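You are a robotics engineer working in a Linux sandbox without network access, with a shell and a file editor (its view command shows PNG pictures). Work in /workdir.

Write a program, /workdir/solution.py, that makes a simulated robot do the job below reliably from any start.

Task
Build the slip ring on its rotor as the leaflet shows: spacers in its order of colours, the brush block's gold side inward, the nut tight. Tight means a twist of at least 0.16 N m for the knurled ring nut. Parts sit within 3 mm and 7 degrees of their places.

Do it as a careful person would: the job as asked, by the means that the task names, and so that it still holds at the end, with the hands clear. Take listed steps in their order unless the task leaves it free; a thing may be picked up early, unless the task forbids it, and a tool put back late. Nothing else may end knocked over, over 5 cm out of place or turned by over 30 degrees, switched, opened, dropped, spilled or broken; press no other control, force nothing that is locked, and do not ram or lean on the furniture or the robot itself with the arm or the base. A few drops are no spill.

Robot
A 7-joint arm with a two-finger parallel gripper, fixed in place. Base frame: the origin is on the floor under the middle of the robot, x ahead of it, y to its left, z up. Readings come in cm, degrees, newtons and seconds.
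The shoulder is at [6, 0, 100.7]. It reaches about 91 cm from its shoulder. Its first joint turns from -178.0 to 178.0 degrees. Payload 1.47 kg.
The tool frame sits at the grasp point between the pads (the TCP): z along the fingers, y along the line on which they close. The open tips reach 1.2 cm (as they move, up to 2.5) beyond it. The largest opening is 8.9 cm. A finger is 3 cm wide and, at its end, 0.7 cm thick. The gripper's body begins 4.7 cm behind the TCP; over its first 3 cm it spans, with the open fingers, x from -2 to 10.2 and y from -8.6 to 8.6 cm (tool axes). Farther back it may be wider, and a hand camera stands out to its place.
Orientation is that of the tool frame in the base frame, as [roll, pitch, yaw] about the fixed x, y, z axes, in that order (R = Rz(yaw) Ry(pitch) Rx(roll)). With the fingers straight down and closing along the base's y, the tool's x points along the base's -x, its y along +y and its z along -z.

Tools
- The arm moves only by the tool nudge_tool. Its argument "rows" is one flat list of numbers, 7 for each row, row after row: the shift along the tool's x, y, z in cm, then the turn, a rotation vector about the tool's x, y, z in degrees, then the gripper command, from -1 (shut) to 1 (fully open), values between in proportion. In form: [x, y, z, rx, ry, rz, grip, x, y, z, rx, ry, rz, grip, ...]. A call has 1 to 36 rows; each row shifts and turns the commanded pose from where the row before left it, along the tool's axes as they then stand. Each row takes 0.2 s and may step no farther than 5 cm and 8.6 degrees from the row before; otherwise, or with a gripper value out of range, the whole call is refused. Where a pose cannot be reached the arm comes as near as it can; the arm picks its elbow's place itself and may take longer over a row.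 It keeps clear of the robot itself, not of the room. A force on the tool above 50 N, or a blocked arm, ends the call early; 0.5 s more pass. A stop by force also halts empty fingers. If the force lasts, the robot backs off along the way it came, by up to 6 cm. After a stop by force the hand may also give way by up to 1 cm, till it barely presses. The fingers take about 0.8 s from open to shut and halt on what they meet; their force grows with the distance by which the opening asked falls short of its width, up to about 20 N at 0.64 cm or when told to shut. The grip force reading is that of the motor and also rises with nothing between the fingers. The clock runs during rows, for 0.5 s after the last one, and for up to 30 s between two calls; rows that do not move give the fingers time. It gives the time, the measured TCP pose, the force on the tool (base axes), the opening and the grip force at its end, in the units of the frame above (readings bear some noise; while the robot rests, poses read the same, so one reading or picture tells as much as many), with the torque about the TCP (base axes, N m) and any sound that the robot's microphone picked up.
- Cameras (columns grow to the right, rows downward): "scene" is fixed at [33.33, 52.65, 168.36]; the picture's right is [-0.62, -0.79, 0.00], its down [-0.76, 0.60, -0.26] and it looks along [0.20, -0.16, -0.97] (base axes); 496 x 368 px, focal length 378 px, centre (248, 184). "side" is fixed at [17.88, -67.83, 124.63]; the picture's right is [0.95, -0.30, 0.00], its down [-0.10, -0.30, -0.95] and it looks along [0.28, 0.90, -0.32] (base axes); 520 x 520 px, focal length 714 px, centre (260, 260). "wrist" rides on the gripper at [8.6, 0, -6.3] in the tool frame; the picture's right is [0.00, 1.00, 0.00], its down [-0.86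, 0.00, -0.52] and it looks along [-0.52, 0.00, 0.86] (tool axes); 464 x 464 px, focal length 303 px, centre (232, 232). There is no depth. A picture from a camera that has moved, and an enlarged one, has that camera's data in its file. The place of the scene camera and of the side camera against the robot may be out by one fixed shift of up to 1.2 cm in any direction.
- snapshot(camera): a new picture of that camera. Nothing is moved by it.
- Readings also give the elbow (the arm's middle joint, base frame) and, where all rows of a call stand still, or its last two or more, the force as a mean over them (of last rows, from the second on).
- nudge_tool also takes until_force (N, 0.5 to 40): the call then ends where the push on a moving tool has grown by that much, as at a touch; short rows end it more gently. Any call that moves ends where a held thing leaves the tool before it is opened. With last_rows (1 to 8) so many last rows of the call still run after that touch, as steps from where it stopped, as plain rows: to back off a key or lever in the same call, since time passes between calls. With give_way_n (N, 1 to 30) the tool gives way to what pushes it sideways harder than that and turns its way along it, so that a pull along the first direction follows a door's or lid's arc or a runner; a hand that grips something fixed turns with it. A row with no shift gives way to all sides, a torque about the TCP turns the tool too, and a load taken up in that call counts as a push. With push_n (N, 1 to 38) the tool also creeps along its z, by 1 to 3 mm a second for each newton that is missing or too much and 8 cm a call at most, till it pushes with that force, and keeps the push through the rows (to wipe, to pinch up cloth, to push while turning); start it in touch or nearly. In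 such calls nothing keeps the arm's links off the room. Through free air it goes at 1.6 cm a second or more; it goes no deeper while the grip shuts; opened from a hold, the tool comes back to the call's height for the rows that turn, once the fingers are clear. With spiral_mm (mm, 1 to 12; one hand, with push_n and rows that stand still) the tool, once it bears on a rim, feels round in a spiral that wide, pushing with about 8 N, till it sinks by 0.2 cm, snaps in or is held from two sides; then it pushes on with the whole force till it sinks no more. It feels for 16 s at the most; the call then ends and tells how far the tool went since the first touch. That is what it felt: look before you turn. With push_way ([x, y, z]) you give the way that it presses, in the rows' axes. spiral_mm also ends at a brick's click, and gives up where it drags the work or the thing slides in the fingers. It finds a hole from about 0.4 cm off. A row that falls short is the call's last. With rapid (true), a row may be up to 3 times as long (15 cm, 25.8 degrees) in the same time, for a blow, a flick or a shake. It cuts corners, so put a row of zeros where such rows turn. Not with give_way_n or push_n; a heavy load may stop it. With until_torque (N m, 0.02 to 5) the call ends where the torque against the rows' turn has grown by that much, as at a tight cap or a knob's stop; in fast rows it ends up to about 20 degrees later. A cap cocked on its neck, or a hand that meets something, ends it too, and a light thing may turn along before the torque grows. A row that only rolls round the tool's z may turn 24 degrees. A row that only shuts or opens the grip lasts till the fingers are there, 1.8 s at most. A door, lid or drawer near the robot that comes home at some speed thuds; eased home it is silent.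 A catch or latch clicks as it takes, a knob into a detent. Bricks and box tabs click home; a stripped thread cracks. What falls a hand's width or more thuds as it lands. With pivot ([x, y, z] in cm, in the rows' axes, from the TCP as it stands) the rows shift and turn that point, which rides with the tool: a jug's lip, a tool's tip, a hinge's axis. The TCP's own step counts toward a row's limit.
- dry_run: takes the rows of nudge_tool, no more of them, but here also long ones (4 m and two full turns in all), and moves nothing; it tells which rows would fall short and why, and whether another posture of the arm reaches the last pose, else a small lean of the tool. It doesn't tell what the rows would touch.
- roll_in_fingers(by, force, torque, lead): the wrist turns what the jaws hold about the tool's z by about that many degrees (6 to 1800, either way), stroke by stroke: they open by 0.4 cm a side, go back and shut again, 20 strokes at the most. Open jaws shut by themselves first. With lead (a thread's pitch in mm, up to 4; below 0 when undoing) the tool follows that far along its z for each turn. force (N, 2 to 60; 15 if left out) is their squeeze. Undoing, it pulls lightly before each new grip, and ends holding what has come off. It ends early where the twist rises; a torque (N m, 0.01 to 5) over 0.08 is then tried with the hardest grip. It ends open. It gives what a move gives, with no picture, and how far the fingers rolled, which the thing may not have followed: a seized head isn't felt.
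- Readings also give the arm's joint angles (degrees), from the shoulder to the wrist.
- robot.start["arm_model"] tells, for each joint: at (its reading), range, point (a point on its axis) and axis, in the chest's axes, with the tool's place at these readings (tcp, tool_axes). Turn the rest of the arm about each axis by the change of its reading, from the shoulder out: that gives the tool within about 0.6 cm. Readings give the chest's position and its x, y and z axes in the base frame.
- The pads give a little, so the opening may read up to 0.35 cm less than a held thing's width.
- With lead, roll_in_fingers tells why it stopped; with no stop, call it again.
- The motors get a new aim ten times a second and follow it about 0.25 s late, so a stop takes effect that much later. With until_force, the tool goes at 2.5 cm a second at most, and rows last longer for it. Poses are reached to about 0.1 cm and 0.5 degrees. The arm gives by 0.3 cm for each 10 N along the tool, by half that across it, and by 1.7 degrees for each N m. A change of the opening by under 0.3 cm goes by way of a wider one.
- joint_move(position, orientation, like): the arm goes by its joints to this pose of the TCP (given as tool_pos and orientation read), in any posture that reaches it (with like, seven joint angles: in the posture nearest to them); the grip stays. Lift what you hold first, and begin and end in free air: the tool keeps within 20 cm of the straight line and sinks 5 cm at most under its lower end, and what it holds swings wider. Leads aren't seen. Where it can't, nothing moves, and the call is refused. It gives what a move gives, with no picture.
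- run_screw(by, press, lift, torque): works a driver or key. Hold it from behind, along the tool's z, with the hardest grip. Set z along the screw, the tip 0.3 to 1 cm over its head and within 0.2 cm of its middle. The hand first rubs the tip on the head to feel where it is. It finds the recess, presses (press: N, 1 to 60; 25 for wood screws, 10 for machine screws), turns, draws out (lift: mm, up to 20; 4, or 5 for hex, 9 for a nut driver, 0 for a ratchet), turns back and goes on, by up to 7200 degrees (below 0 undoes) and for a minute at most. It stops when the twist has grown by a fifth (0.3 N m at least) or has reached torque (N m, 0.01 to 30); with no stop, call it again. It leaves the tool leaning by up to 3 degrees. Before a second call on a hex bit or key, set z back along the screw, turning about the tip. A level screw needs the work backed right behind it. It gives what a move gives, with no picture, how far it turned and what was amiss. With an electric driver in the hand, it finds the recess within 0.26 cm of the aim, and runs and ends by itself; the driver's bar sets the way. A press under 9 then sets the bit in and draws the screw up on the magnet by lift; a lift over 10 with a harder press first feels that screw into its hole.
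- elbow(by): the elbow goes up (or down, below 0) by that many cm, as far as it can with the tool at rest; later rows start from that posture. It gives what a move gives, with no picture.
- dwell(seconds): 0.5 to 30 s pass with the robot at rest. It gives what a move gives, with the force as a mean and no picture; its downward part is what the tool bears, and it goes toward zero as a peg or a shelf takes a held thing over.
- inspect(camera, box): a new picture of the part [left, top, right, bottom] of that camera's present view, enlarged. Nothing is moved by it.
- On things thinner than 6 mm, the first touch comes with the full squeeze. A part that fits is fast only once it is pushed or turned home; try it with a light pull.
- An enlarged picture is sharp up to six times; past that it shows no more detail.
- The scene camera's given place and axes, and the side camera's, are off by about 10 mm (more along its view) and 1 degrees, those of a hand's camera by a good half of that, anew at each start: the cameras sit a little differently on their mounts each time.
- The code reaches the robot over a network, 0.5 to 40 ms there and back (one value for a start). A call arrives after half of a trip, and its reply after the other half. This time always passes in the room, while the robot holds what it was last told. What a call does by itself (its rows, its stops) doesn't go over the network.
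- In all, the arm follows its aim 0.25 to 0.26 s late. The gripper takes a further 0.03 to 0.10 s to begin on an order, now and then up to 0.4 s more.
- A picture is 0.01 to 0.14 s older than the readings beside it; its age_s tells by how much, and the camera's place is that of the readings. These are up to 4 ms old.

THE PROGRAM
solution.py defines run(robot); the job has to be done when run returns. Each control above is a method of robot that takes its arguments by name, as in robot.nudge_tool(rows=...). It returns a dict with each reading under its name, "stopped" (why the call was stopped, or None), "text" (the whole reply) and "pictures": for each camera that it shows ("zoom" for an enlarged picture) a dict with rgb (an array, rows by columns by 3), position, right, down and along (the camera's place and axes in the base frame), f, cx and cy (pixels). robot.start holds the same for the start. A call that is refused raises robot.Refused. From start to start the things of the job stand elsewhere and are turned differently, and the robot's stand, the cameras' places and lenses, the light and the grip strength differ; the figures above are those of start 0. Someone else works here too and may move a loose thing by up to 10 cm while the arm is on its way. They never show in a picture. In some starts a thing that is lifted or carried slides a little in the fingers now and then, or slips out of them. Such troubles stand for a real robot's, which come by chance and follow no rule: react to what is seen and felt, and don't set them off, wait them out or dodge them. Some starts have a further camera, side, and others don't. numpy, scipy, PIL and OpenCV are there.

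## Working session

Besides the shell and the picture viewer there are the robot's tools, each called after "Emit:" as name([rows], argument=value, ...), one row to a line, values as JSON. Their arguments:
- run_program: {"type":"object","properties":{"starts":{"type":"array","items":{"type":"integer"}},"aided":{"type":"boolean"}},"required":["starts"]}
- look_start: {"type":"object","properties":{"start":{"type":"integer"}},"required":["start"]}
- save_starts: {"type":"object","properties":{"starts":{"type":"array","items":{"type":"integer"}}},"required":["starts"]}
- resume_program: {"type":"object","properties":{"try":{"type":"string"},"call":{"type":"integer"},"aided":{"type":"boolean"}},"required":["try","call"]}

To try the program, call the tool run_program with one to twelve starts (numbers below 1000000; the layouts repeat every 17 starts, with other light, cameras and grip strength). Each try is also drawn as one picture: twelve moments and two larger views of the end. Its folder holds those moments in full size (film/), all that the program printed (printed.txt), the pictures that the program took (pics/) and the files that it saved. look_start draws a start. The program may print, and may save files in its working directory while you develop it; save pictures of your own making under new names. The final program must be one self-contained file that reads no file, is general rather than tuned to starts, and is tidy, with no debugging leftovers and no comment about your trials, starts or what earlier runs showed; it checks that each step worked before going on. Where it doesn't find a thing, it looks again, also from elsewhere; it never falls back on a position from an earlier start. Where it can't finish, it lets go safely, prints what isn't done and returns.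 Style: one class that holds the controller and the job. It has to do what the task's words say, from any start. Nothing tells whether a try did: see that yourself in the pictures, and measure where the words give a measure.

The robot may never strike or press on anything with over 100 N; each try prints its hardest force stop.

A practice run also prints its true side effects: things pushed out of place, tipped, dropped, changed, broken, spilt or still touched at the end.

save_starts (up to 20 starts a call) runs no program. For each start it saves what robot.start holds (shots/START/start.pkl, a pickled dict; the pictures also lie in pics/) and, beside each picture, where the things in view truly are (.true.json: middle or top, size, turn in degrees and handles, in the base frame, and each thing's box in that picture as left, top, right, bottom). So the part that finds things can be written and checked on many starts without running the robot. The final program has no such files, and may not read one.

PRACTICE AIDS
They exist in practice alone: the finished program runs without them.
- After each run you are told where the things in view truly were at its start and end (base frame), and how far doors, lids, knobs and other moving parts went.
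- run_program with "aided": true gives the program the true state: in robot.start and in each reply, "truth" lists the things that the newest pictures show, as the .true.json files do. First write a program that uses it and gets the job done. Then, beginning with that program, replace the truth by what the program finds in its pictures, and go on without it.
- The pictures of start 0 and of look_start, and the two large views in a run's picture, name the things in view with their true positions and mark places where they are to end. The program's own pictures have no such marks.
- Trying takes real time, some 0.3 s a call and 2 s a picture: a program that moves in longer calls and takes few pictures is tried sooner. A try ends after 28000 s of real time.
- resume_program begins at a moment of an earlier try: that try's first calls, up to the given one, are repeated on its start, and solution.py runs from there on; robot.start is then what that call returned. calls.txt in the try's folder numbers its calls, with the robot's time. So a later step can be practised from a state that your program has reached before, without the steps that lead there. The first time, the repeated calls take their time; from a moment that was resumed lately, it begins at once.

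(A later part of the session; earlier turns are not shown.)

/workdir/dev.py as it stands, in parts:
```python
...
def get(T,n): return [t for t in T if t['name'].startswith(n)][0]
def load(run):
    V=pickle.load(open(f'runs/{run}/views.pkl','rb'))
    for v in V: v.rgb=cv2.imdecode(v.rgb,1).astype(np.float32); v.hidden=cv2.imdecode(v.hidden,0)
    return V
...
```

```bash
cd /workdir && sed -n 292,652p src/job.py
```

```text
                    self.leaflet = upright(*self.foot + 16 * heading(self.front), self.front)
                    return
        raise RuntimeError("the hand's camera could not be calibrated")

    def overview(self, left, back=-3, distance=40):
        point = self.foot + left * heading(self.front + 90) + back * heading(self.front)
        return [self.picture()] if self.aim(point, 0, 28, distance) else []

    def read_order(self):
        """Reads the spacers' order from the leaflet until two looks agree, and notes where the leaflet stands."""
        slope = np.array([np.sin(LEAN), 0, np.cos(LEAN)]) @ self.leaflet.axes
        facing = self.front + 180 - self.bearing(self.leaflet.origin)
        readings = []
        for turn, left, distance in ((-20, -4, 45), (20, -4, 45), (-30, 0, 50), (30, -8, 50), (-10, -8, 40), (10, 0, 40)):
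            middle = self.leaflet.origin + 22 * slope + left * self.leaflet.axes[1]
            if not self.aim(middle - 5 * slope, facing + turn, -30, distance):
                continue
            reading = read_leaflet(self.picture(middle, 25), self.leaflet)
            for earlier in readings if reading else []:
                if earlier.order == reading.order and np.linalg.norm(earlier.view.pos - reading.view.pos) > 6:
                    self.leaflet = leaflet_pose(earlier, reading, self.table)
                    return reading.order
            readings += filter(None, [reading])
        raise RuntimeError("the leaflet could not be read")

    # What lies on the bench

    def on_bench(self, sighting):
        """Whether a sighting lies in the work area, and neither on the leaflet nor on the rotor."""
        offset, view = sighting.top - self.foot, sighting.view
        back, left = offset @ heading(self.front), offset @ heading(self.front + 90)
        behind, beside, _ = self.leaflet.axes @ (sighting.top - self.leaflet.origin)
        on_leaflet = behind > 0 and abs(beside) < LEAFLET.half + 1
        shaft = project(view, self.foot + np.linspace(0, SHAFT_TOP, 12)[:, None] * UP)
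        apart = np.linalg.norm(shaft - project(view, sighting.top), axis=1).min() / pixels_per_cm(view, sighting.top)
        return abs(left) < 48 and -26 < back < 28 and not on_leaflet and apart > 1.8 and np.hypot(back, left) > 3.8

    def notice(self, views):
        """Adds the parts in these views that are not yet listed, the surest first."""
        finders = [(find_rings, 0.6, 0.55)]
        finders += [(find_housings, 1.3, 0.45)] * ("housing" not in self.done)
        finders += [(find_blocks, 1.3, 0.45)] * ("block" not in self.done)
        found = []
        for finder, within, least in finders:
            for seen in group([s for view in views for s in finder(view, self.table) if self.on_bench(s)], within):
                if seen[0].score > least:
                    kind = max((s.kind for s in seen), key=lambda k: sum(s.score for s in seen if s.kind == k))
                    at = np.append(np.median([s.top[:2] for s in seen], 0), self.table)
                    found.append(Record(kind=kind, at=at, score=sum(s.score for s in seen), tries=0))
        for thing in sorted(found, key=lambda t: -t.score):
            if not self.listed(thing.at):
                self.things.append(thing)

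    def listed(self, at):
        return any(np.linalg.norm((at - thing.at)[:2]) < 2.4 for thing in self.things)

    def forget(self, thing, alike=False):
        self.things = [other for other in self.things if other is not thing and not (alike and other.kind == thing.kind)]

    def search(self, near=None):
        """Batches of pictures that go over the bench in different ways, first round a place if one is given."""
        if near is not None:
            yield [self.picture() for side in (0, 100, -100) if self.aim(np.append(near[:2], self.table), side, 10, 34)]
        for lefts, back, distance in (((-18, 0, 18), -3, 40), ((28, 9, -9, -28), -6, 34), ((-34, -12, 12, 34), 4, 38)):
            yield [view for left in lefts for view in self.overview(left, back, distance)]

    def take_listed(self, kind, take):
        for _ in range(6):
            likely = [thing for thing in self.things if thing.kind == kind and thing.tries < 3]
            if not likely:
                break
            thing = max(likely, key=lambda t: t.score / 4 ** t.tries)
            if take(thing):
                self.forget(thing, alike=kind not in RINGS)
                self.held.thing = thing
                return True
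            thing.tries += 1
        return False

    def fetch(self, kind, take):
        """Finds a part of this kind and takes it, looking over the bench again when no likely place is left."""
        if self.take_listed(kind, take):
            return True
        for views in self.search():
            self.things = []
            self.notice(views)
            if self.take_listed(kind, take):
                return True
        return False

    # Holding

    def approach(self, thing, pose, width, above):
        """Comes to that far above a grasp pose, having checked from higher up that the way is still clear."""
        self.rise()
        self.opening = width + 1.4
        if pose is None or not self.travel(*pose):
            return False
        self.notice([self.picture()])
        if self.clearance(pose[0] + hand_points(self.opening) @ tool_axes(*pose[1:]), thing) <= 0:
            return False
        return self.lower(pose[0] + above * UP, *pose[1:], step=0.5) < 0.5

    def grasp(self, pose, width, origin, spin=0.0):
        """Goes down to a grasp pose, shuts the fingers and checks that they hold a part of this width."""
        position, yaw, tilt = pose
        if self.lower(position + 1.5 * UP, yaw, tilt, step=0.5) > 0.5:
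            return False
        if not self.settle(position + 1.2 * UP, yaw, tilt, 0.15) or self.lower(position, yaw, tilt) > 0.35:
            return False
        opening = self.opening
        self.set_opening(0)
        if abs(self.gap - width) > 0.4:
            self.set_opening(opening)
            return False
        self.held = Record(origin=self.axes @ (origin - self.position) * [1, 0, 1], width=width,
                           tilt=self.tilt, spin=spin - self.yaw, thing=None)
        return True

    def holds(self):
        return self.held is not None and abs(self.gap - self.held.width) < 0.45

    def release(self):
        self.held = None
        self.set_opening(min(max(self.gap + 1.2, 3.0), FULL_GAP))
        self.rise()

    def set_down(self, at, yaw):
        """Lowers the held part onto a place until it touches."""
        position, yaw, tilt = self.carrying_pose(at, yaw)
        if not self.travel(position, yaw, tilt):
            return False
        if self.lower(position + 2.5 * UP, yaw, tilt, step=0.5) < 0.3:
            self.settle(position + 2.4 * UP, yaw, tilt)
            self.lower(position - 1.5 * UP, yaw, tilt, force=3, step=0.15)
        return True

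    def put_back(self):
        thing = self.held.thing
        if thing is not None and self.set_down(thing.at, thing.yaw):
            self.things.append(thing)
        self.release()

    def held_pose(self, p):
        """The pose of a held part from its origin, its turn, and its swing about the line between the pads."""
        swing = Rotation.from_rotvec(self.axes[1] * p[4], degrees=True).as_matrix()
        return Record(origin=np.array(p[:3], float), axes=upright(0, 0, 0, p[3]).axes @ swing.T)

    def see_held(self, shape, middle, half, turn, least):
        """Measures how the part sits between the fingers, where it may have slid, swung or turned."""
        held = self.held
        guess = np.array([*(self.position + held.origin @ self.axes), self.yaw + held.spin, self.tilt - held.tilt])
        view = self.picture(guess[:3] + middle * UP, half)
        level, swung = (search_pose([view], shape, self.held_pose,
                                    [guess + [0, 0, -drop, 0, swing] for drop in (0, 0.3, 0.6, 1.0) for swing in swings],
                                    0.8 + middle / 5, [0.5, 0.5, 0.3, turn, slack])
                        for swings, slack in (((0,), 0.01), ((-24, -16, -10, -5, 5, 10, 16, 24), 8)))
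        p, quality = swung if swung[1] > level[1] + 0.05 else level
        if quality < least:
            return False
        origin, ray = self.axes @ (p[:3] - self.position), self.axes @ (p[:3] - view.pos)
        if abs(origin[2] - held.origin[2]) < 0.28:    # one view judges depth too poorly to tell so small a slide
            origin += ray * (held.origin[2] - origin[2]) / ray[2]
        held.origin, held.spin, held.tilt = origin, p[3] - self.yaw, self.tilt - p[4]
        return True

    def carrying_pose(self, origin, yaw):
        """The tool's pose that has the held part upright with its origin there."""
        return origin - self.held.origin @ tool_axes(yaw, self.held.tilt), yaw, self.held.tilt

    def insert(self, mouth, depth, yaw, look):
        """Lowers the held part into a mouth by depth, feeling for the way in if it bears on the rim.

        Before each attempt, look() measures the part in the fingers; yaw() is the side of the camera.
        """
        for _ in range(3):
            if not self.travel(*self.carrying_pose(mouth + 1.2 * UP, yaw())) or not look():
                return False
            over, inside = (self.carrying_pose(mouth + height * UP, yaw()) for height in (0.35, -depth))
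            self.move([*over[0][:2], self.position[2]], *over[1:])
            if self.lower(*over, step=0.5) > 0.3 or not self.settle(*over):
                continue
            left = self.lower(*inside, force=4, step=0.15)
            if left > 0.2 and self.holds():
                self.nudge([np.zeros(6)] * 4, push_n=8, spiral_mm=3, push_way=(self.axes @ -UP).tolist())
                left = self.position[2] - inside[0][2]
                if 0.2 < left < depth - 0.2:
                    left = self.lower(self.position - left * UP, *inside[1:], force=4, step=0.15)
            if left <= 0.2 or not self.holds():
                return self.holds()
        return False

    def push_home(self, bottom):
        """Slides the inserted part straight down until its origin is at this height or it touches."""
        origin = self.position + self.held.origin @ self.axes
        if origin[2] > bottom:
            self.lower(self.position + (bottom - origin[2]) * UP, self.yaw, self.held.tilt, force=6, step=0.3)

    def press(self, position, yaw, gap):
        """Presses lightly with the fingertips, down to this position at most."""
        pose = (position + tip_depth(gap) * UP, yaw, 0)
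        self.rise()
        self.opening = gap
        if self.travel(*pose) and self.settle(np.append(position[:2], self.position[2]), yaw, 0):
            self.lower(*pose, force=8, step=0.3)
        self.rise()

    # The rings

    def ring_grasp(self, thing):
        radius = RINGS[thing.kind][0]
        liked = (0, 60, -60)[thing.tries % 3]
        options = [(3 * tilt + 0.1 * abs(turn - liked), self.bearing(thing.at) + turn, tilt)
                   for tilt in range(0, 46, 5) for turn in range(-160, 161, 10)]
        return self.plan(lambda *turn: pinch(thing.at, 2 * radius, *turn), options, 2 * radius + 1.4, thing)

    def take_ring(self, thing):
        """Comes down to a ring, checks from close by where and what it is, and takes it."""
        radius, height = RINGS[thing.kind]
        pose = self.ring_grasp(thing)
        if not self.approach(thing, pose, 2 * radius, 4):
            return False
        view = self.picture(thing.at + height * UP, 4)
        xy, quality = search_pose([view], ring_shape(thing.kind), lambda p: upright(*p, self.table), [thing.at[:2]], 0.8)
        shift = np.append(xy - thing.at[:2], 0)
        if quality < 0.62 or np.linalg.norm(shift) > 0.7:
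            self.rise()
            self.forget(thing)
            self.notice([self.picture()])
            return False
        thing.at, thing.yaw = thing.at + shift, pose[1]
        kind = ring_kind(view, thing.at + height * UP, radius)
        if kind != thing.kind:
            thing.kind = kind
            return False
        return self.grasp((pose[0] + shift, *pose[1:]), 2 * radius, thing.at)

    def put_ring(self, kind):
        """Carries the held ring to the shaft and slides it on as far as the hand can go."""
        low = self.foot + max(self.stack, 5.5) * UP
        options = [(abs(turn), self.bearing(self.foot) + turn, self.held.tilt) for turn in range(-160, 161, 10)]
        pose = self.plan(lambda yaw, _: self.carrying_pose(low, yaw)[0], options, self.gap + 1.2, self.foot)
        yaw = self.bearing(self.foot) if pose is None else pose[1]
        if not self.insert(self.foot + SHAFT_TOP * UP, 0.55 if kind == "nut" else 1.4, lambda: yaw,
                           lambda: self.see_held(ring_shape(kind), 0.5, RINGS[kind][0] + 1.1, 0.01, 0.62)):
            return False
        under_palm = (self.held.origin[2] + 4.7) / np.cos(np.radians(self.tilt)) - 0.8
        self.push_home(self.table + max(self.stack - 0.1, SHAFT_TOP - under_palm))
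        return True

    def ring_lift(self, kind):
        """How far above its place a ring of this kind sits on the shaft, or None if it is not seen there."""
        radius, height = RINGS[kind]
        seat = self.foot + self.stack * UP
        for turn in (0, 70, -70):
            if turn or abs(self.tilt) > 10 or np.linalg.norm((self.position - seat)[:2]) > 2:
                self.travel(seat, self.bearing(seat) + turn, 0)
            view = self.picture(seat + 1.5 * UP, 4)
            view.hidden |= paint(view, post(0.7, self.stack + height, SHAFT_TOP) + self.foot)
            fits = [fit_pose([view], ring_shape(kind, True), standing, seat + lift * UP, (0.15, 0.1, 0.06), [0.03, 0.03, 0.3])
                    for lift in (0, 0.3, 0.6)]
            for p, quality in sorted(fits, key=lambda fit: -fit[1])[:1]:
                if quality > 0.45 and p[2] > seat[2] - 0.45 and ring_kind(view, p + height * UP, radius) == kind:
                    return p[2] - seat[2]
        return None

    def seat_ring(self, kind):
        """Whether the ring is in its place on the shaft, after a light press if it is not at first."""
        lift = self.ring_lift(kind)
        if lift is None or lift > 0.3:
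            self.press(self.foot + max(self.stack + RINGS[kind][1], SHAFT_TOP - 6.8) * UP, self.bearing(self.foot), 1.8)
            lift = self.ring_lift(kind)
        if lift is not None and lift > 0.3:
            raise RuntimeError("it does not go down to its place")
        return lift is not None

    # The housing and the brush block

    def measure(self, shape, middle, seeds, spread, slack, pose_of=standing, least=0.45):
        """Fits a part to enlarged views from several sides. Gives its pose, or None, and the views."""
        views = []
        rotor = np.concatenate([post(2.8, 1.8, FLANGE_TOP), post(1.7, 0, self.stack), post(0.7, 0, SHAFT_TOP)])
        for side in (125, -125, 60, -60):
            if self.aim(middle, side, -5, 26):
                views.append(self.picture(middle, 5.3 + spread))
                views[-1].hidden |= paint(views[-1], rotor + self.foot)
                if len(views) >= 2:
                    p, quality = search_pose(views, shape, pose_of, seeds, spread, slack)
                    if quality > least:
                        return p, views
                    if quality < least - 0.2:
                        break
        return None, views

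    def measure_standing(self, shape, at, heights, turns):
        seeds = [[*at[:2], self.table + height, turn] for height in heights for turn in turns]
        return self.measure(shape, np.array(seeds[0][:3]) + 3.8 * UP, seeds, 1.2, [1, 1, 0.1, 20])

    def tall_grasp(self, target, p, width, height, offset, turns):
        """Plans a grasp on an upright part such that the hand can also turn it to face away from the leaflet.

        The fingertips come to that height on it, offset outward. Turns are the camera's sides, with their costs.
        """
        def place(yaw, tilt):
            return p[:3] + offset * heading(p[3]) + height * UP - tip_depth(width) * tool_axes(yaw, tilt)[2]

        options = [(3 * abs(tilt) + cost + 0.1 * abs(wrap(p[3] + turn - self.bearing(p))), p[3] + turn, tilt)
                   for turn, cost in turns for tilt in range(-30, 31, 3)
                   if abs(wrap(self.front + 180 + turn - self.bearing(self.foot))) < 164]
        return self.plan(place, options, width + 1.4, target)

    def take_tall(self, thing, shape, p, pose, width, above):
        """Comes down over an upright part, checks that it is still there, and takes it."""
        if not self.approach(thing, pose, width, above):
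            return False
        view = self.picture(p[:3] + 4 * UP, 6)
        now, quality = fit_pose([view], shape, standing, p, (0.3, 0.15, 0.08), [0.3, 0.3, 0.02, 1])
        if quality < 0.35 or np.linalg.norm(now[:2] - p[:2]) > 0.3:
            self.rise()
            self.forget(thing)
            return False
        thing.at, thing.yaw = p[:3], pose[1]
        return self.grasp(pose, width, p[:3], p[3])

    def housing_grasp(self, target, p):
        turns = [(side + turn, 0.5 * abs(turn)) for side in (0, 180) for turn in range(-25, 26, 5)]
        return self.tall_grasp(target, p, 4.2, HOUSING_HEIGHT - 3.2, 0, turns)

    def take_housing(self, thing):
        p, _ = self.measure_standing(HOUSING, thing.at, [0], range(0, 360, 10))
        if p is None:
            self.forget(thing)
            return False
        return self.take_tall(thing, HOUSING, p, self.housing_grasp(thing, p), 4.2, 4.2)

    def see_housing(self):
        """Measures the housing on the rotor while its pocket is empty."""
        turns = np.arange(-30, 31, 10) + self.front + 180
        self.housing, _ = self.measure_standing(HOUSING, self.foot, [FLANGE_TOP, FLANGE_TOP + 0.6], turns)
        return self.housing

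    def true_up_housing(self, look):
        """Corrects the housing until it is down and faces the right way; look() measures it anew."""
        seat = self.foot + FLANGE_TOP * UP
        for _ in range(4):
            if self.housing[2] < seat[2] + 0.2 and abs(wrap(self.housing[3] - self.front - 180)) < 4:
                return
            p = np.array([*seat[:2], *self.housing[2:]])
            pose = self.housing_grasp(self.foot, p)
            self.rise()
            self.opening = 5.6
            if pose is not None and self.travel(*pose) and self.grasp(pose, 4.2, p[:3], p[3]):
                with suppress(InterruptedError):
                    self.move(*self.carrying_pose(p[:3], self.front + 180 - self.held.spin), until_torque=0.3)
                    self.push_home(seat[2] - 0.1)
                self.release()
            if look() is None:
                break
        raise RuntimeError("the housing does not sit in its place")

    def put_housing(self, _):
```

```bash
cd /workdir && sed -n 1,330p src/vision.py
```

```text
"""Builds a slip ring on its rotor as the leaflet shows. Lengths are in cm, angles in degrees."""
from contextlib import suppress
from types import SimpleNamespace as Record

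import cv2
import numpy as np
from scipy.ndimage import gaussian_filter1d, maximum_filter
from scipy.optimize import least_squares
from scipy.spatial.transform import Rotation

UP = np.array([0.0, 0.0, 1.0])

# The hand, with its camera's place and direction in the tool frame.
FULL_GAP = 8.9
CAMERA = np.array([8.6, 0.0, -6.3])
GAZE = np.array([-0.5176, 0.0, 0.8556])

# The kit: parts as (radius, height), the rotor's heights above the bench.
HUES = {"red": (357, 14), "purple": (290, 35), "green": (135, 40), "blue": (222, 25)}
RINGS = {"bearing": (1.6, 1.0), "brass": (1.4, 0.9), "cover": (2.05, 0.8), "nut": (1.5, 1.2),
         **{colour: (1.5, 0.8) for colour in HUES}}
SIZES = {**RINGS, "housing": (3.5, 7.9), "block": (1.2, 6.6)}
BORE = 0.63
HOUSING_HEIGHT = 7.9
BLOCK_HEIGHT = 6.6
POCKET = Record(out=2.6, floor=0.8, top=5.6)
FLANGE_MIDDLE = 2.1
FLANGE_TOP = 2.4
SHAFT_TOP = 12.3
NUT_PITCH_MM = 1.0
NUT_TORQUE = 0.24

# The bench's rough height, which the calibration refines.
BENCH = 74.0

# The leaflet: its lean, half its width, its line spacing, and how far right of its middle the spacers show.
LEAN = np.radians(30)
LEAFLET = Record(half=21.3, line=8.8, icons=4.05)


# Geometry

def wrap(degrees):
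    return (degrees + 180) % 360 - 180


def heading(degrees):
    a = np.radians(degrees)
    return np.stack([np.cos(a), np.sin(a), 0 * a], -1)


def upright(x, y, z, yaw=0.0):
    return Record(origin=np.array([x, y, z], float), axes=np.array([heading(yaw), heading(yaw + 90), UP]))


def standing(p):
    return upright(*p)


def leaning(p, middle):
    """A pose from the place of the point that far up its axis, the way and angle of its lean, and its spin."""
    axes = Rotation.from_euler("ZYZ", p[3:], degrees=True).as_matrix().T
    return Record(origin=p[:3] - middle * axes[2], axes=axes)


def posed(outline, pose):
    return np.hstack([outline[:, :3] @ pose.axes + pose.origin, outline[:, 3:] @ pose.axes])


def circle(centre, radius, angles, axes=np.eye(3)):
    """Points on a circle and its tangents there, as one array of six columns."""
    return np.hstack([centre + radius * heading(angles) @ axes, heading(angles + 90) @ axes])


def segment(a, b, count):
    steps = (np.arange(count)[:, None] + 1) / (count + 1)
    return np.hstack([a + (b - a) * steps, np.tile((b - a) / np.linalg.norm(b - a), (count, 1))])


def box_faces(x0, x1, y0, y1, z0, z1):
    corners = np.array([[x, y, z] for x in (x0, x1) for y in (y0, y1) for z in (z0, z1)], float)
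    return corners[[[0, 1, 3, 2], [4, 5, 7, 6], [0, 1, 5, 4], [2, 3, 7, 6], [0, 2, 6, 4], [1, 3, 7, 5]]]


def lathe_faces(*profile, sides=48):
    """The faces swept by a profile of (radius, height) points round the z axis."""
    ring = heading(np.linspace(0, 360, sides + 1))
    levels = [r * ring + z * UP for r, z in profile]
    return np.concatenate([np.stack([a[:-1], a[1:], b[1:], b[:-1]], 1) for a, b in zip(levels, levels[1:])])


# Pictures

def make_view(picture, mount):
    axes = np.array([picture["right"], picture["down"], picture["along"]], float)
    view = Record(rgb=picture["rgb"].astype(np.float32), hidden=np.zeros(picture["rgb"].shape[:2], np.uint8),
                  given=(np.array(picture["position"], float), axes), f=picture["f"],
                  centre=np.array([picture["cx"], picture["cy"]]) - 0.5)
    return remount(view, mount)


def remount(view, mount):
    """Corrects a view's camera pose by the mount's error: a shift and a turn in the camera's axes."""
    position, axes = view.given
    view.pos = position + mount[:3] @ axes
    view.axes = Rotation.from_rotvec(mount[3:], degrees=True).as_matrix() @ axes
    return view


def project(view, points):
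    q = (points - view.pos) @ view.axes.T
    return view.centre + view.f * q[..., :2] / np.maximum(q[..., 2:], 1e-3)


def unproject(view, pixels, z):
    flat = (np.asarray(pixels, float) - view.centre) / view.f
    rays = np.concatenate([flat, np.ones_like(flat[..., :1])], -1) @ view.axes
    return view.pos + rays * (z - view.pos[2]) / np.minimum(rays[..., 2:], -1e-3)


def triangulate(views, pixels):
    matrix, target = np.zeros((3, 3)), np.zeros(3)
    for view, pixel in zip(views, pixels):
        ray = np.append((pixel - view.centre) / view.f, 1) @ view.axes
        flatten = np.eye(3) - np.outer(ray, ray) / (ray @ ray)
        matrix, target = matrix + flatten, target + flatten @ view.pos
    return np.linalg.solve(matrix, target)


def pixels_per_cm(view, point):
    return view.f / np.linalg.norm(point - view.pos)


def in_frame(view, pixels, margin=2):
    size = np.array(view.rgb.shape[1::-1])
    return np.all((pixels > margin) & (pixels < size - 1 - margin), -1)


def sample(image, pixels):
    grid = pixels.astype(np.float32).reshape(pixels.shape[0], -1, 2)
    values = cv2.remap(image, grid, None, cv2.INTER_LINEAR, borderMode=cv2.BORDER_REPLICATE)
    return values.reshape(pixels.shape[:-1] + image.shape[2:])


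def plan_view(view, z, scale, limit=42):
    """The picture laid onto the level plane at z: its image and each pixel's place in the room."""
    h, w = view.rgb.shape[:2]
    middle = unproject(view, [w / 2, h / 2], z)
    corners = unproject(view, [[0, 0], [w, 0], [0, h], [w, h]], z)
    low, high = np.maximum(corners.min(0), middle - limit), np.minimum(corners.max(0), middle + limit)
    x, y = np.meshgrid(np.arange(low[0], high[0], 1 / scale), np.arange(low[1], high[1], 1 / scale))
    places = np.stack([x, y, np.full_like(x, z)], -1)
    pixels = project(view, places)
    shrink = pixels_per_cm(view, middle) / scale
    source = cv2.GaussianBlur(view.rgb, (0, 0), 0.4 * shrink) if shrink > 1.5 else view.rgb
    return sample(source, pixels), places, in_frame(view, pixels)


def paint(view, faces, fine=1):
    """The mask that these faces cover in the view."""
    mask = np.zeros(np.array(view.rgb.shape[:2]) * fine, np.uint8)
    for corners in ((project(view, faces) + 0.5) * fine - 0.5).clip(-2e4, 2e4):
        cv2.fillConvexPoly(mask, np.int32(corners * 16 + 0.5), 1, cv2.LINE_8, 4)
    return mask


def shown(view, pixels):
    return in_frame(view, pixels) & (sample(view.hidden, pixels) == 0)


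def hsv(rgb):
    return np.moveaxis(cv2.cvtColor(np.float32(rgb) / 255, cv2.COLOR_RGB2HSV), -1, 0)


def blobs(mask):
    count, labels = cv2.connectedComponents(mask.astype(np.uint8))
    return [np.nonzero(labels == k) for k in range(1, count)]


def darkness(rgb):
    return -60 * np.log(rgb.mean(-1) + 20)


def blueness(rgb):
    return 200 * (rgb[..., 2] - rgb[..., 0]) / (rgb[..., 2] + rgb[..., 0] + 40)


def orangeness(rgb):
    return 300 * (rgb[..., 0] - rgb[..., 1]) / (rgb[..., 0] + rgb[..., 1] + 20)


def tones(rgb):
    return 24 * np.sqrt(rgb + 4)


# Shapes and the fitting of their poses

def directions(view, outline):
    pixels = project(view, outline[:, :3])
    along = project(view, outline[:, :3] + 0.01 * outline[:, 3:]) - pixels
    along /= np.linalg.norm(along, axis=1, keepdims=True) + 1e-9
    return pixels, along, along[:, ::-1] * [1, -1]


def solid(shade, *faces, above=-1.0):
    """A body of four-sided faces, brighter than its surroundings in the map shade(rgb) and seen above a height."""
    faces = np.concatenate(faces)
    ends = {tuple(sorted((tuple(a), tuple(b)))) for face in faces.round(4) for a, b in zip(face, np.roll(face, 1, 0))}
    lines = [(np.array(a), np.array(b)) for a, b in sorted(ends) if a != b]
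    edges = np.vstack([segment(a, b, max(1, int(np.linalg.norm(b - a) / 0.22))) for a, b in lines])
    edges = edges[edges[:, 2] > above]

    def outline(view, pose):
        """The edge points on the silhouette, and on which side of each the body lies."""
        mask = paint(view, faces @ pose.axes + pose.origin, 3).astype(np.float32)
        pixels, _, across = directions(view, posed(edges, pose))
        near, far = (sample(mask, (pixels + d * across) * 3 + 1) - sample(mask, (pixels - d * across) * 3 + 1)
                     for d in (0.7, 2.0))
        keep = near * far > 0.8
        return edges[keep], np.sign(near[keep])

    return Record(outline=outline, shade=shade, pitch=0.2)


def ring_shape(kind, mounted=False):
    """A ring's circular edges, in the frame of its underside. On the shaft only its top face counts."""
    radius, height = RINGS[kind]
    angles = np.linspace(0, 360, int(32 * radius), endpoint=False)
    rim, foot = (circle(z * UP, radius - 0.02, angles) for z in (height, 0))
    mouth, throat = (circle(z * UP, BORE, np.arange(0, 360, 15.0)) for z in (height - 0.07, 0.07))
    top = [rim] + [circle(height * UP, r, angles) for r in (1.347, 0.927) if kind == "bearing"]

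    def outline(view, pose):
        eye = pose.axes @ (view.pos - pose.origin)
        slant = eye[:2] / max(abs(eye[2]), 1.0) * height
        facing = foot[:, :2] @ slant > 0.12 * radius
        through = np.linalg.norm(throat[:, :2] + 0.85 * slant, axis=1) < BORE - 0.08
        points = np.vstack(top if mounted else [*top, foot[facing], mouth, throat[through]])
        if eye[2] < 0:
            points[:, 2] = height - points[:, 2]
        return points, None

    return Record(outline=outline, shade=tones, pitch=0.08)


PLATE = solid(blueness, box_faces(-3.5, 3.5, -5.0, 5.0, 0, 0.6))
FLANGE = solid(lambda rgb: -2 * blueness(rgb), lathe_faces((0, 1.8), (2.7, 1.8), (2.7, 2.4), (0, 2.4), sides=64))
HOUSING = solid(darkness, lathe_faces((2.1, 0), (2.1, 0.8)), lathe_faces((2.1, 7.1), (2.1, 7.9)),
                box_faces(1.8, 3.3, 1.06, 1.26, 0, 5.6), box_faces(1.8, 3.3, -1.26, -1.06, 0, 5.6),
                box_faces(3.1, 3.3, 0.73, 1.26, 0, 5.6), box_faces(3.1, 3.3, -1.26, -0.73, 0, 5.6),
                box_faces(1.9, 3.3, -1.26, 1.26, 0, POCKET.floor))
BLOCK = solid(orangeness, box_faces(-0.39, 0.39, -0.98, 0.98, 0, BLOCK_HEIGHT))
BLOCK_IN_STAND = solid(orangeness, box_faces(-0.39, 0.39, -0.98, 0.98, 0, BLOCK_HEIGHT), above=1.6)
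BLOCK_IN_POCKET = solid(orangeness, box_faces(-0.39, 0.39, -0.98, 0.98, 0, BLOCK_HEIGHT), above=5.1)


def post(radius, low, high):
    return lathe_faces((0, low), (radius, low), (radius, high), (0, high), sides=20)


def find_edges(view, image, outline, sides, reach):
    """For each point of an outline, the clearest edge within reach (cm) across it.

    With sides, only edges count at which the image rises toward that side.
    """
    pixels, along, across = directions(view, outline)
    per_cm = pixels_per_cm(view, outline[:, :3].mean(0))
    span = max(reach * per_cm, 1.5)
    steps = np.arange(-np.ceil(2 * span) - 4, np.ceil(2 * span) + 5) / 2
    strip = (pixels[:, None, None] + steps[None, :, None, None] * across[:, None, None]
             + np.arange(-1, 2)[None, None, :, None] * along[:, None, None])
    profile = sample(image, strip).mean(2)
    slope = 2 * gaussian_filter1d(profile, 1.4 * max(1, per_cm / 30), axis=1, order=1, mode="nearest")
    slope = np.linalg.norm(slope, axis=-1) if sides is None else np.maximum(slope * sides[:, None], 0)
    summit = (slope >= np.roll(slope, 1, 1)) & (slope >= np.roll(slope, -1, 1)) & (np.abs(steps) <= span)
    best = np.argmax(summit * slope * np.exp(-(steps / span) ** 2), 1).clip(1, len(steps) - 2)
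    index = np.arange(len(best))
    a, b, c = (slope[index, best + d] for d in (-1, 0, 1))
    offset = (steps[best] + 0.25 * (a - c) / np.minimum(a - 2 * b + c, -1e-6)) * summit[index, best]
    visible = shown(view, pixels)
    return Record(spot=pixels + across * offset[:, None], across=across / per_cm, visible=visible,
                  weight=summit[index, best] * visible * b ** 2 / (b ** 2 + 9))


def fit_pose(views, shape, pose_of, guess, reaches, slack=None):
    """Fits the pose pose_of(parameters) of a shape to the edges in the views.

    Gives the parameters and the share of the visible outline that lies on an edge.
    """
    guess = x = np.array(guess, float)
    slack = np.full(len(x), 20.0) if slack is None else np.asarray(slack, float)
    images = [shape.shade(view.rgb) for view in views]
    for reach in reaches:
        found = []
        for view, image in zip(views, images):
            outline, sides = shape.outline(view, pose_of(x))
            if len(outline):
                found.append((view, outline, find_edges(view, image, posed(outline, pose_of(x)), sides, reach)))
        visible = sum(edge.visible.sum() for _, _, edge in found)
        if visible < 12:
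            return x, 0.0
        weight = np.concatenate([edge.weight for _, _, edge in found])

        def misses(p):
            pose = pose_of(p)
            return np.concatenate([((project(view, posed(outline, pose)[:, :3]) - edge.spot) * edge.across).sum(1)
                                   for view, outline, edge in found])

        miss = misses(x)
        jacobian = np.stack([(misses(x + d) - miss) / 1e-3 for d in 1e-3 * np.eye(len(x))], 1)
        step = np.zeros(len(x))
        for _ in range(6):
            w = weight / ((reach / 3) ** 2 + (miss + jacobian @ step) ** 2)
            step = -np.linalg.solve((jacobian.T * w) @ jacobian + np.diag(slack ** -2),
                                    (jacobian.T * w) @ miss + (x - guess) / slack ** 2)
        x = x + step
    return x, float((weight * (np.abs(miss + jacobian @ step) < max(0.6 * reach, 0.05))).sum() / visible)


def search_pose(views, shape, pose_of, seeds, spread, slack=None):
    """Tries each seed at all level shifts up to spread, then fits the most promising ones."""
    pitch = max(shape.pitch, spread / 13)
    steps = np.arange(-round(spread / pitch), round(spread / pitch) + 1) * pitch
    shifts = np.array([[dx, dy, 0] for dx in steps for dy in steps])
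    images = [cv2.GaussianBlur(shape.shade(view.rgb), (0, 0), 1) for view in views]
    tried = []
    for seed in np.array(seeds, float):
        pose, contrasts = pose_of(seed), [np.zeros((len(shifts), 1))]
        for view, image in zip(views, images):
            outline, sides = shape.outline(view, pose)
```

```bash
cd /workdir && sed -n 330,600p src/vision.py; cat pick.py; sed -n 268,325p runs/017_start111/log.txt | cut -c1-200
```

```text
            outline, sides = shape.outline(view, pose)
            if len(outline) == 0:
                continue
            every = 1 + len(outline) // 200
            outline = posed(outline[::every], pose)
            step = directions(view, outline)[2] * max(1, 0.7 * pitch * pixels_per_cm(view, pose.origin))
            pixels = project(view, outline[:, :3] + shifts[:, None])
            rise = sample(image, pixels + step) - sample(image, pixels - step)
            rise = np.linalg.norm(rise, axis=-1) if sides is None else rise * sides[::every]
            contrasts.append(shown(view, pixels) * np.tanh(rise / 30))
        scores = np.hstack(contrasts).mean(1)
        tried.append((scores.max(), np.concatenate([seed[:2] + shifts[scores.argmax(), :2], seed[2:]])))
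    reaches = np.maximum([1.5 * pitch, pitch, 0.6 * pitch, 0.4 * shape.pitch], 0.05)
    fits = [fit_pose(views, shape, pose_of, start, reaches, slack) for _, start in sorted(tried, key=lambda t: -t[0])[:4]]
    return max(fits, key=lambda fit: fit[1])


def resting_ways(kind):
    """A part's shape, and the ways in which it may come to rest as (height of its middle, lean, spin)."""
    if kind == "housing":
        return HOUSING, [(3.95, 0, 0), (3.3, 90, 0)] + [(2.1, 90, spin) for spin in (75, 125, 180, -125, -75)]
    if kind == "block":
        return BLOCK, [(3.3, 0, 0), (3.7, 0, 0), (0.5, 90, 0), (1.0, 90, 90), (1.0, 80, 0), (1.6, 70, 0), (2.2, 90, 0)]
    radius, height = RINGS[kind]
    leans = np.radians([0, 15, 30, 45, 60, 75, 90])
    rests = [(radius * np.sin(lean) + height / 2 * np.cos(lean), np.degrees(lean), 0) for lean in leans]
    return ring_shape(kind), rests + [(height / 2 + 0.7, 0, 0), (height / 2 + 1.8, 0, 0), (radius + 0.6, 90, 0)]


# Finding things

def edge_field(image, valid):
    """Edge direction as a doubled angle, with a weight that levels off for strong edges."""
    smooth = cv2.GaussianBlur(image, (0, 0), 0.7)
    gx, gy = (cv2.Sobel(smooth, cv2.CV_32F, *d, scale=1 / 8) for d in ((1, 0), (0, 1)))
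    c, s, power = (gx * gx - gy * gy).sum(-1), 2 * (gx * gy).sum(-1), (gx * gx + gy * gy).sum(-1)
    weight = valid / (power + 40)
    return (c * weight).astype(np.float32), (s * weight).astype(np.float32)


def circle_score(field, radius, width=0.7):
    k = np.arange(-int(radius + 3), int(radius + 3) + 1)
    x, y = np.meshgrid(k, k)
    band = np.exp(-0.5 * ((np.hypot(x, y) - radius) / width) ** 2)
    band /= band.sum()
    angle = 2 * np.arctan2(y, x)
    return sum(cv2.filter2D(f, -1, band * wave(angle)) for f, wave in zip(field, (np.cos, np.sin)))


def peaks(score, least, spacing):
    rows, cols = np.nonzero((score == maximum_filter(score, spacing)) & (score > least))
    return sorted(zip(rows, cols), key=lambda rc: -score[rc])


def colour_name(rgb):
    """The name of a clear colour, or None for greys."""
    hue = hsv(np.reshape(rgb, (1, 1, 3)))[0, 0, 0]
    if np.ptp(rgb) < 0.25 * max(rgb) + 7:
        return None
    for limit, name in ((18, "red"), (75, "brass"), (175, "green"), (250, "blue"), (335, "purple")):
        if hue < limit:
            return name
    return "red"


def ring_kind(view, top, radius):
    """Tells a ring by its size and the colours of its top face."""
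    rounds = [project(view, circle(top, r, np.arange(0, 360, 10.0))[:, :3]) for r in (0.82, 1.14)]
    visible = shown(view, rounds[0]) & shown(view, rounds[1])
    inner, middle = (sample(view.rgb, pixels)[visible | ~visible.any()] for pixels in rounds)
    colour = np.median(middle, 0)
    if colour_name(colour) in HUES:
        return colour_name(colour)
    if np.median(inner.mean(1) - 1.22 * middle.mean(1)) > 6 and np.ptp(colour) < 0.3 * colour.max() + 8:
        return "bearing"
    if radius > 1.85:
        return "cover"
    yellow = colour_name(colour) == "brass" and (colour.max() > 70 or np.ptp(colour) > 0.55 * colour.max())
    return "brass" if yellow or colour.max() > 200 else "nut"


def find_rings(view, table, scale=9):
    """All rings that lie flat on the table in this view."""
    image, places, valid = plan_view(view, table + 0.9, scale)
    field = edge_field(image, valid)
    radii = (1.38, 1.5, 1.6, 2.05)
    outer = np.stack([circle_score(field, r * scale) for r in radii])
    score = np.minimum(outer.max(0), 1.3 * circle_score(field, BORE * scale))
    rings = []
    for spot in peaks(score, 0.4, 2 * scale)[:25]:
        radius = radii[outer[(slice(None), *spot)].argmax()]
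        kind = ring_kind(view, places[spot], radius)
        z = table + RINGS[kind][1]
        xy, _ = fit_pose([view], ring_shape(kind), lambda p: upright(*p, table),
                         unproject(view, project(view, places[spot]), z)[:2], (0.25, 0.15, 0.08))
        top = np.append(xy, z)
        rings.append(Record(kind=ring_kind(view, top, radius), top=top, pixel=project(view, top),
                            score=float(score[spot]), view=view))
    return rings


def find_plate(view, table):
    """The rotor's steel-blue plate with the dark flange in its middle: x, y and turn, or None."""
    image, places, valid = plan_view(view, table + 0.5, 6)
    blue = blueness(cv2.GaussianBlur(image, (0, 0), 0.8))
    best, least = None, 0.4
    for level in (-24, -12, 0, 12, 24):
        mask = cv2.morphologyEx(np.uint8((blue > level) & valid), cv2.MORPH_OPEN, np.ones((3, 3)))
        for blob in blobs(mask):
            (x, y), (a, b), turn = cv2.minAreaRect(np.float32(places[blob][:, :2]))
            if not (6 < min(a, b) < 8.5 and 9 < max(a, b) < 11.5):
                continue
            pose, quality = fit_pose([view], PLATE, lambda p: upright(p[0], p[1], table, p[2]),
                                     [x, y, turn + 90 * (a > b)], (0.6, 0.3, 0.2))
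            disc = circle(np.array([*pose[:2], table + 2.4]), 1.7, np.arange(0, 360, 20.0))[:, :3]
            middle = np.median(sample(view.rgb, project(view, disc)), 0)
            plate = np.median(image[blob], 0)
            steel = 0.3 * plate[2] < plate[0] and 0.65 * plate[2] < plate[1]
            if quality > least and steel and middle[2] < 0.85 * plate[2]:
                best, least = pose, quality
    return best


def find_housings(view, table):
    """Places where both of the housing's dark bands show as circles."""
    top, places, valid = plan_view(view, table + 7.5, 8)
    scores = []
    for z in (7.5, 0.4):
        pixels = project(view, places * [1, 1, 0] + (table + z) * UP)
        scores.append(circle_score(edge_field(sample(view.rgb, pixels), in_frame(view, pixels)), 2.1 * 8, 1.2))
    score = np.minimum(scores[0], 1.5 * scores[1])
    return [Record(kind="housing", top=places[spot], score=float(score[spot]), view=view) for spot in peaks(score, 0.2, 24)[:4]]


def orange_mask(view):
    hue, saturation, value = hsv(cv2.GaussianBlur(view.rgb, (0, 0), 0.8))
    return (hue > 11) & (hue < 31) & (saturation > 0.45) & (value > 0.2)


def find_blocks(view, table):
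    """Places of orange patches of the brush block's size."""
    found = []
    for rows, cols in blobs(orange_mask(view)):
        top = unproject(view, [cols.mean(), rows.mean()], table + 4.6)
        area = len(rows) / pixels_per_cm(view, top) ** 2
        if 1.0 < area < 16 and in_frame(view, np.stack([cols, rows], -1)).all() and not view.hidden[rows, cols].any():
            found.append(Record(kind="block", top=top, score=float(min(area, 5) / 5), view=view))
    return found


def find_strays(view, table):
    """Places where edges crowd as they do on a small thing, however it lies."""
    image, places, valid = plan_view(view, table + 1.3, 6)
    edges = np.hypot(*edge_field(image, valid))
    score = cv2.GaussianBlur(edges, (0, 0), 6) - cv2.GaussianBlur(edges, (0, 0), 15)
    return [Record(top=places[spot], score=float(score[spot]), view=view) for spot in peaks(score, 0.08, 15)]


def sight_flange(view, foot):
    """A sharp sighting of the flange's middle, or None."""
    view.hidden |= paint(view, post(1.2, FLANGE_TOP, SHAFT_TOP) + foot)
    at, quality = search_pose([view], FLANGE, standing, [foot], 0.6, [1, 1, 0.3])
    top = at + FLANGE_MIDDLE * UP
    return Record(kind="flange", top=top, pixel=project(view, top), view=view) if quality > 0.5 else None


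def group(rings, within):
    """Gathers sightings of the same ring, the clearest first."""
    groups = []
    for ring in sorted(rings, key=lambda r: -r.score):
        near = [g for g in groups if np.linalg.norm(g[0].top[:2] - ring.top[:2]) < within]
        if not near:
            groups.append([ring])
        elif all(other.view is not ring.view for other in near[0]):
            near[0].append(ring)
    return groups


def calibrate(rings, marks, mount, table, within):
    """The mount's error and the table's height that make all sightings agree.

    Marks are sharp sightings of the middle of the rotor's flange. Also gives the rotor's foot and each mark's miss.
    """
    groups = [[r for r in g if r.kind == g[0].kind] for g in group([r for r in rings if r.score > 0.55], within)]
    groups = [g for g in groups if len(g) >= 3] + [marks]
    seen = [r for g in groups for r in g]
    which = np.repeat(np.arange(len(groups)), [len(g) for g in groups])
    sharp = which == len(groups) - 1
    heights = np.array([FLANGE_MIDDLE if r.kind == "flange" else RINGS[r.kind][1] for r in seen])
    origins, axes = (np.array([r.view.given[i] for r in seen]) for i in (0, 1))
    rays = np.array([(r.pixel - r.view.centre) / r.view.f for r in seen])

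    def misses(p):
        tops = np.column_stack([p[8:].reshape(-1, 2)[which], p[6] + heights + p[7] * ~sharp])
        q = Rotation.from_rotvec(p[3:6], degrees=True).apply(np.einsum("nij,nj->ni", axes, tops - origins) - p[:3])
        miss = (q[:, :2] - rays * q[:, 2:]) * np.where(sharp, 3, 1)[:, None]
        return np.concatenate([miss.ravel(), 0.02 * p[:6], 0.2 * p[7:8]])

    start = np.concatenate([mount, [table, 0], *[np.median([r.top[:2] for r in g], 0) for g in groups]])
    fit = least_squares(misses, least_squares(misses, start, loss="soft_l1", f_scale=0.1).x, loss="cauchy", f_scale=0.04)
    return fit.x[:6], np.append(fit.x[-2:], fit.x[6]), np.abs(fit.fun[:-7]).reshape(-1, 2)[sharp].max(1) / 3


def read_leaflet(view, pose):
    """The spacers' colours in reading order and where each first shows on the sheet, or None."""
    across, up = np.meshgrid(np.arange(-25, 25, 0.1), np.arange(32, 13, -0.1))
    pixels = project(view, np.stack([up * np.sin(LEAN), -across, up * np.cos(LEAN)], -1) @ pose.axes + pose.origin)
    sheet = cv2.GaussianBlur(sample(view.rgb, pixels), (0, 0), 0.7)
    visible = shown(view, pixels)
    if visible.mean() < 0.3:
        return None
    paper = np.median(sheet[visible], 0)
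    hue, saturation, value = hsv(sheet / paper * 128)
    icons = {}
    for colour, (middle, span) in HUES.items():
        mask = visible & (np.abs((hue - middle + 180) % 360 - 180) < span) & (saturation > 0.33) & (value > 0.1)
        mask = cv2.morphologyEx(np.uint8(mask), cv2.MORPH_CLOSE, np.ones((3, 3)))
        discs = [(rows, cols) for rows, cols in blobs(cv2.morphologyEx(mask, cv2.MORPH_OPEN, np.ones((4, 6))))
                 if 40 < len(rows) < 330 and np.ptp(cols) > 1.25 * np.ptp(rows)]
        if not discs:
            return None
        rows, cols = min(discs, key=lambda disc: disc[0].mean())
        icons[colour] = (across[rows, cols].mean(), up[rows, cols].mean(), pixels[rows, cols].mean(0))
    highest = max(height for _, height, _ in icons.values())
    lines = {colour: (highest - height) / LEAFLET.line for colour, (_, height, _) in icons.items()}
    if any(abs(line - round(line)) > 0.2 for line in lines.values()):
        return None
    order = sorted(icons, key=lambda colour: (round(lines[colour]), icons[colour][0]))
    return Record(order=order, pixels=[icons[colour][2] for colour in order], view=view)


def leaflet_pose(first, second, table):
    """The middle of the leaflet's lower edge and the way it leans, from two readings made at different places."""
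    icons = np.array([triangulate([first.view, second.view], pair) for pair in zip(first.pixels, second.pixels)])
    along = icons[1] - icons[0] + icons[3] - icons[2]
    back = np.degrees(np.arctan2(along[1], along[0])) + 90
    middle = icons.mean(0) + LEAFLET.icons * heading(back + 90)
    return upright(*middle - (middle[2] - table) * (np.tan(LEAN) * heading(back) + UP), back)


def block_metal(view, pose, heights):
    """Where the broad side of the block that faces the camera is metal, row by row, and which side that is."""
    sight = (view.pos - pose.origin - 4 * pose.axes[2]) @ pose.axes.T
    side = np.sign(sight[0]) * (abs(sight[0]) > 0.25 * np.linalg.norm(sight))
    y, z = np.meshgrid(np.arange(-0.8, 0.81, 0.04), heights)
    pixels = project(view, np.stack([np.full_like(y, 0.44 * side), y, z], -1) @ pose.axes + pose.origin)
    face = orangeness(cv2.GaussianBlur(sample(view.rgb, pixels), (0, 0), 1))
    return ((face < 0.62 * np.median(face)) & shown(view, pixels)).sum(1) * 0.04, side


def block_face(view, pose):
    """Whether the block's +x side is the gold one (1) or the silver one (-1); 0 if this view doesn't tell.

    The gold brushes span most of the block's width, the silver tabs on its back less than half of it.
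    """
    widths, side = block_metal(view, pose, np.arange(2.2, 5.4, 0.04))
    widest = np.sort(widths)[-5:].mean()
    return 0 if widest < 0.5 else side if widest > 1.15 else -side


def block_end(view, pose):
    """Above 0 if the block's +z end is its top: the three contacts lie a millimetre toward its foot."""
    offsets = np.arange(-0.56, 0.57, 0.04)
    contacts = [block_metal(view, pose, BLOCK_HEIGHT / 2 + height + offsets) for height in (-1.7, 0, 1.7)]
    return -np.median([abs(side) * widths @ offsets / max(widths.sum(), 1) for widths, side in contacts])
from dev import *
# pick.py run:idx,idx run:idx ...
L=[]
for a in sys.argv[1:]:
    r,idx=a.split(':'); V=load(r); L+=[(V[int(i)]) for i in idx.split(',')]
n=len(L); sheet('a',[show(v,400 if n<=8 else 320) for v in L],min(n,4 if n<=8 else 5))
  #178 inspect view54
search_pose() -> ([ 49.07  34.79  77.29 221.89   1.39  -2.6 ], 0.50)
measure(<>, [49.18 34.94 75.53]) -> ([ 49.07  34.79  77.29 221.89   1.39  -2.6 ], (<>, <>))
find_fallen(block, [48.87 34.68 77.81]) -> <>
retrieve(block, [49.23 26.9  88.34]) -> None
==== DROP block 50 9
  #179 nudge n36  t494.1 [42.93, 36.53, 93.7] [-179.7, 5.2, 164.4] F[1.0, -0.1, 0.4] gap8.89 j[32, 10, 15, 111, -9, 58, -113]
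  #180 inspect view55
  #181 nudge n36  t501.9 [49.45, 28.51, 93.53] [179.9, 5.3, -86.2] F[-0.7, 0.3, -0.2] gap8.89 j[42, 10, -11, 111, 8, 57, 113]
  #182 inspect view56
search_pose() -> ([49.06 34.68 74.05 34.45], 0.72)
measure(<>, [49.07 34.79 78.23]) -> ([49.06 34.68 74.05 34.45], (<>, <>))
block_face() -> -1.00
block_face() -> -1.00
tall_grasp(<kind=block at=[49.07 34.79 74.03]>, [49.06 34.68 74.05 34.45]) -> None
approach(<kind=block at=[49.07 34.79 74.03]>, None) -> False
take_tall(<kind=block at=[49.07 34.79 74.03]>, <>) -> False
take_block(<kind=block at=[49.07 34.79 74.03]>) -> False
  #183 nudge n36  t510.0 [43.13, 36.63, 93.75] [-179.9, 5.1, 163.8] F[-0.3, -0.7, 0.0] gap8.89 j[33, 10, 14, 111, -8, 58, -113]
  #184 inspect view57
  #185 nudge n36  t517.8 [49.51, 28.48, 93.61] [-180.0, 5.3, -85.9] F[-0.3, 0.2, 0.1] gap8.89 j[40, 10, -9, 111, 8, 57, 113]
  #186 inspect view58
search_pose() -> ([49.08 34.7  74.01 34.6 ], 0.72)
measure(<>, [49.07 34.79 78.23]) -> ([49.08 34.7  74.01 34.6 ], (<>, <>))
block_face() -> -1.00
block_face() -> -1.00
tall_grasp(<kind=block at=[49.07 34.79 74.03]>, [49.08 34.7  74.01 34.6 ]) -> None
approach(<kind=block at=[49.07 34.79 74.03]>, None) -> False
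take_tall(<kind=block at=[49.07 34.79 74.03]>, <>) -> False
take_block(<kind=block at=[49.07 34.79 74.03]>) -> False
  #187 nudge n36  t525.8 [43.06, 36.53, 93.76] [180.0, 5.2, 164.0] F[0.6, -0.3, 0.3] gap8.89 j[31, 10, 16, 111, -9, 58, -112]
  #188 inspect view59
  #189 nudge n36  t533.6 [49.49, 28.64, 93.66] [179.8, 4.8, -86.4] F[0.0, 0.7, 1.4] gap8.89 j[42, 10, -10, 111, 7, 58, 114]
  #190 inspect view60
search_pose() -> ([49.07 34.73 73.93 37.47], 0.78)
measure(<>, [49.07 34.79 78.23]) -> ([49.07 34.73 73.93 37.47], (<>, <>))
block_face() -> -1.00
block_face() -> -1.00
tall_grasp(<kind=block at=[49.07 34.79 74.03]>, [49.07 34.73 73.93 37.47]) -> None
approach(<kind=block at=[49.07 34.79 74.03]>, None) -> False
take_tall(<kind=block at=[49.07 34.79 74.03]>, <>) -> False
take_block(<kind=block at=[49.07 34.79 74.03]>) -> False
  #191 nudge n18  t538.1 [39.3, 18.97, 104.32] [-179.9, -28.4, 29.9] F[0.6, 0.5, 0.3] gap8.89 j[54, -43, -21, 149, -24, 46, 18]
  #192 snapshot view61
  #193 nudge n6  t539.9 [27.43, 30.78, 104.3] [179.9, -27.8, 55.0] F[0.1, -0.5, -0.5] gap8.89 j[71, -43, -14, 150, -16, 45, 12]
  #194 snapshot view62
  #195 nudge n6  t541.6 [15.46, 43.21, 104.51] [-179.8, -27.9, 77.8] F[-0.3, -0.1, -0.4] gap8.89 j[89, -27, -10, 140, -8, 39, 6]
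  #196 snapshot view63
NEW blue [34.85 46.39] 2.8; green [21.38 41.69] 2.7; purple [42.25 28.6 ] 2.7; bearing [28.81 44.8 ] 2.5; brass [45.06 38.  ] 2.4; block [48.86 34.66] 2.0; red [13.2  44.42] 1.8; bearing [ 8.24 38.65]
  #197 nudge n14  t550.1 [42.79, 36.48, 93.71] [-179.9, 4.9, 164.2] F[0.3, -0.2, 0.3] gap8.89 j[91, 13, -48, 112, 7, 57, -124]
  #198 inspect view64
  #199 nudge n36  t557.8 [49.17, 28.41, 93.69] [-179.9, 5.1, -86.4] F[-0.1, 0.1, 0.8] gap8.89 j[101, 44, -88, 108, 51, 76, 85]
  #200 inspect view65
search_pose() -> ([48.99 34.76 74.01 43.94], 0.72)
measure(<>, [48.86 34.66 78.23]) -> ([48.99 34.76 74.01 43.94], (<>, <>))
block_face() -> -1.00
block_face() -> -1.00
tall_grasp(<kind=block at=[48.86 34.66 74.03]>, [48.99 34.76 74.01 43.94]) -> None
```

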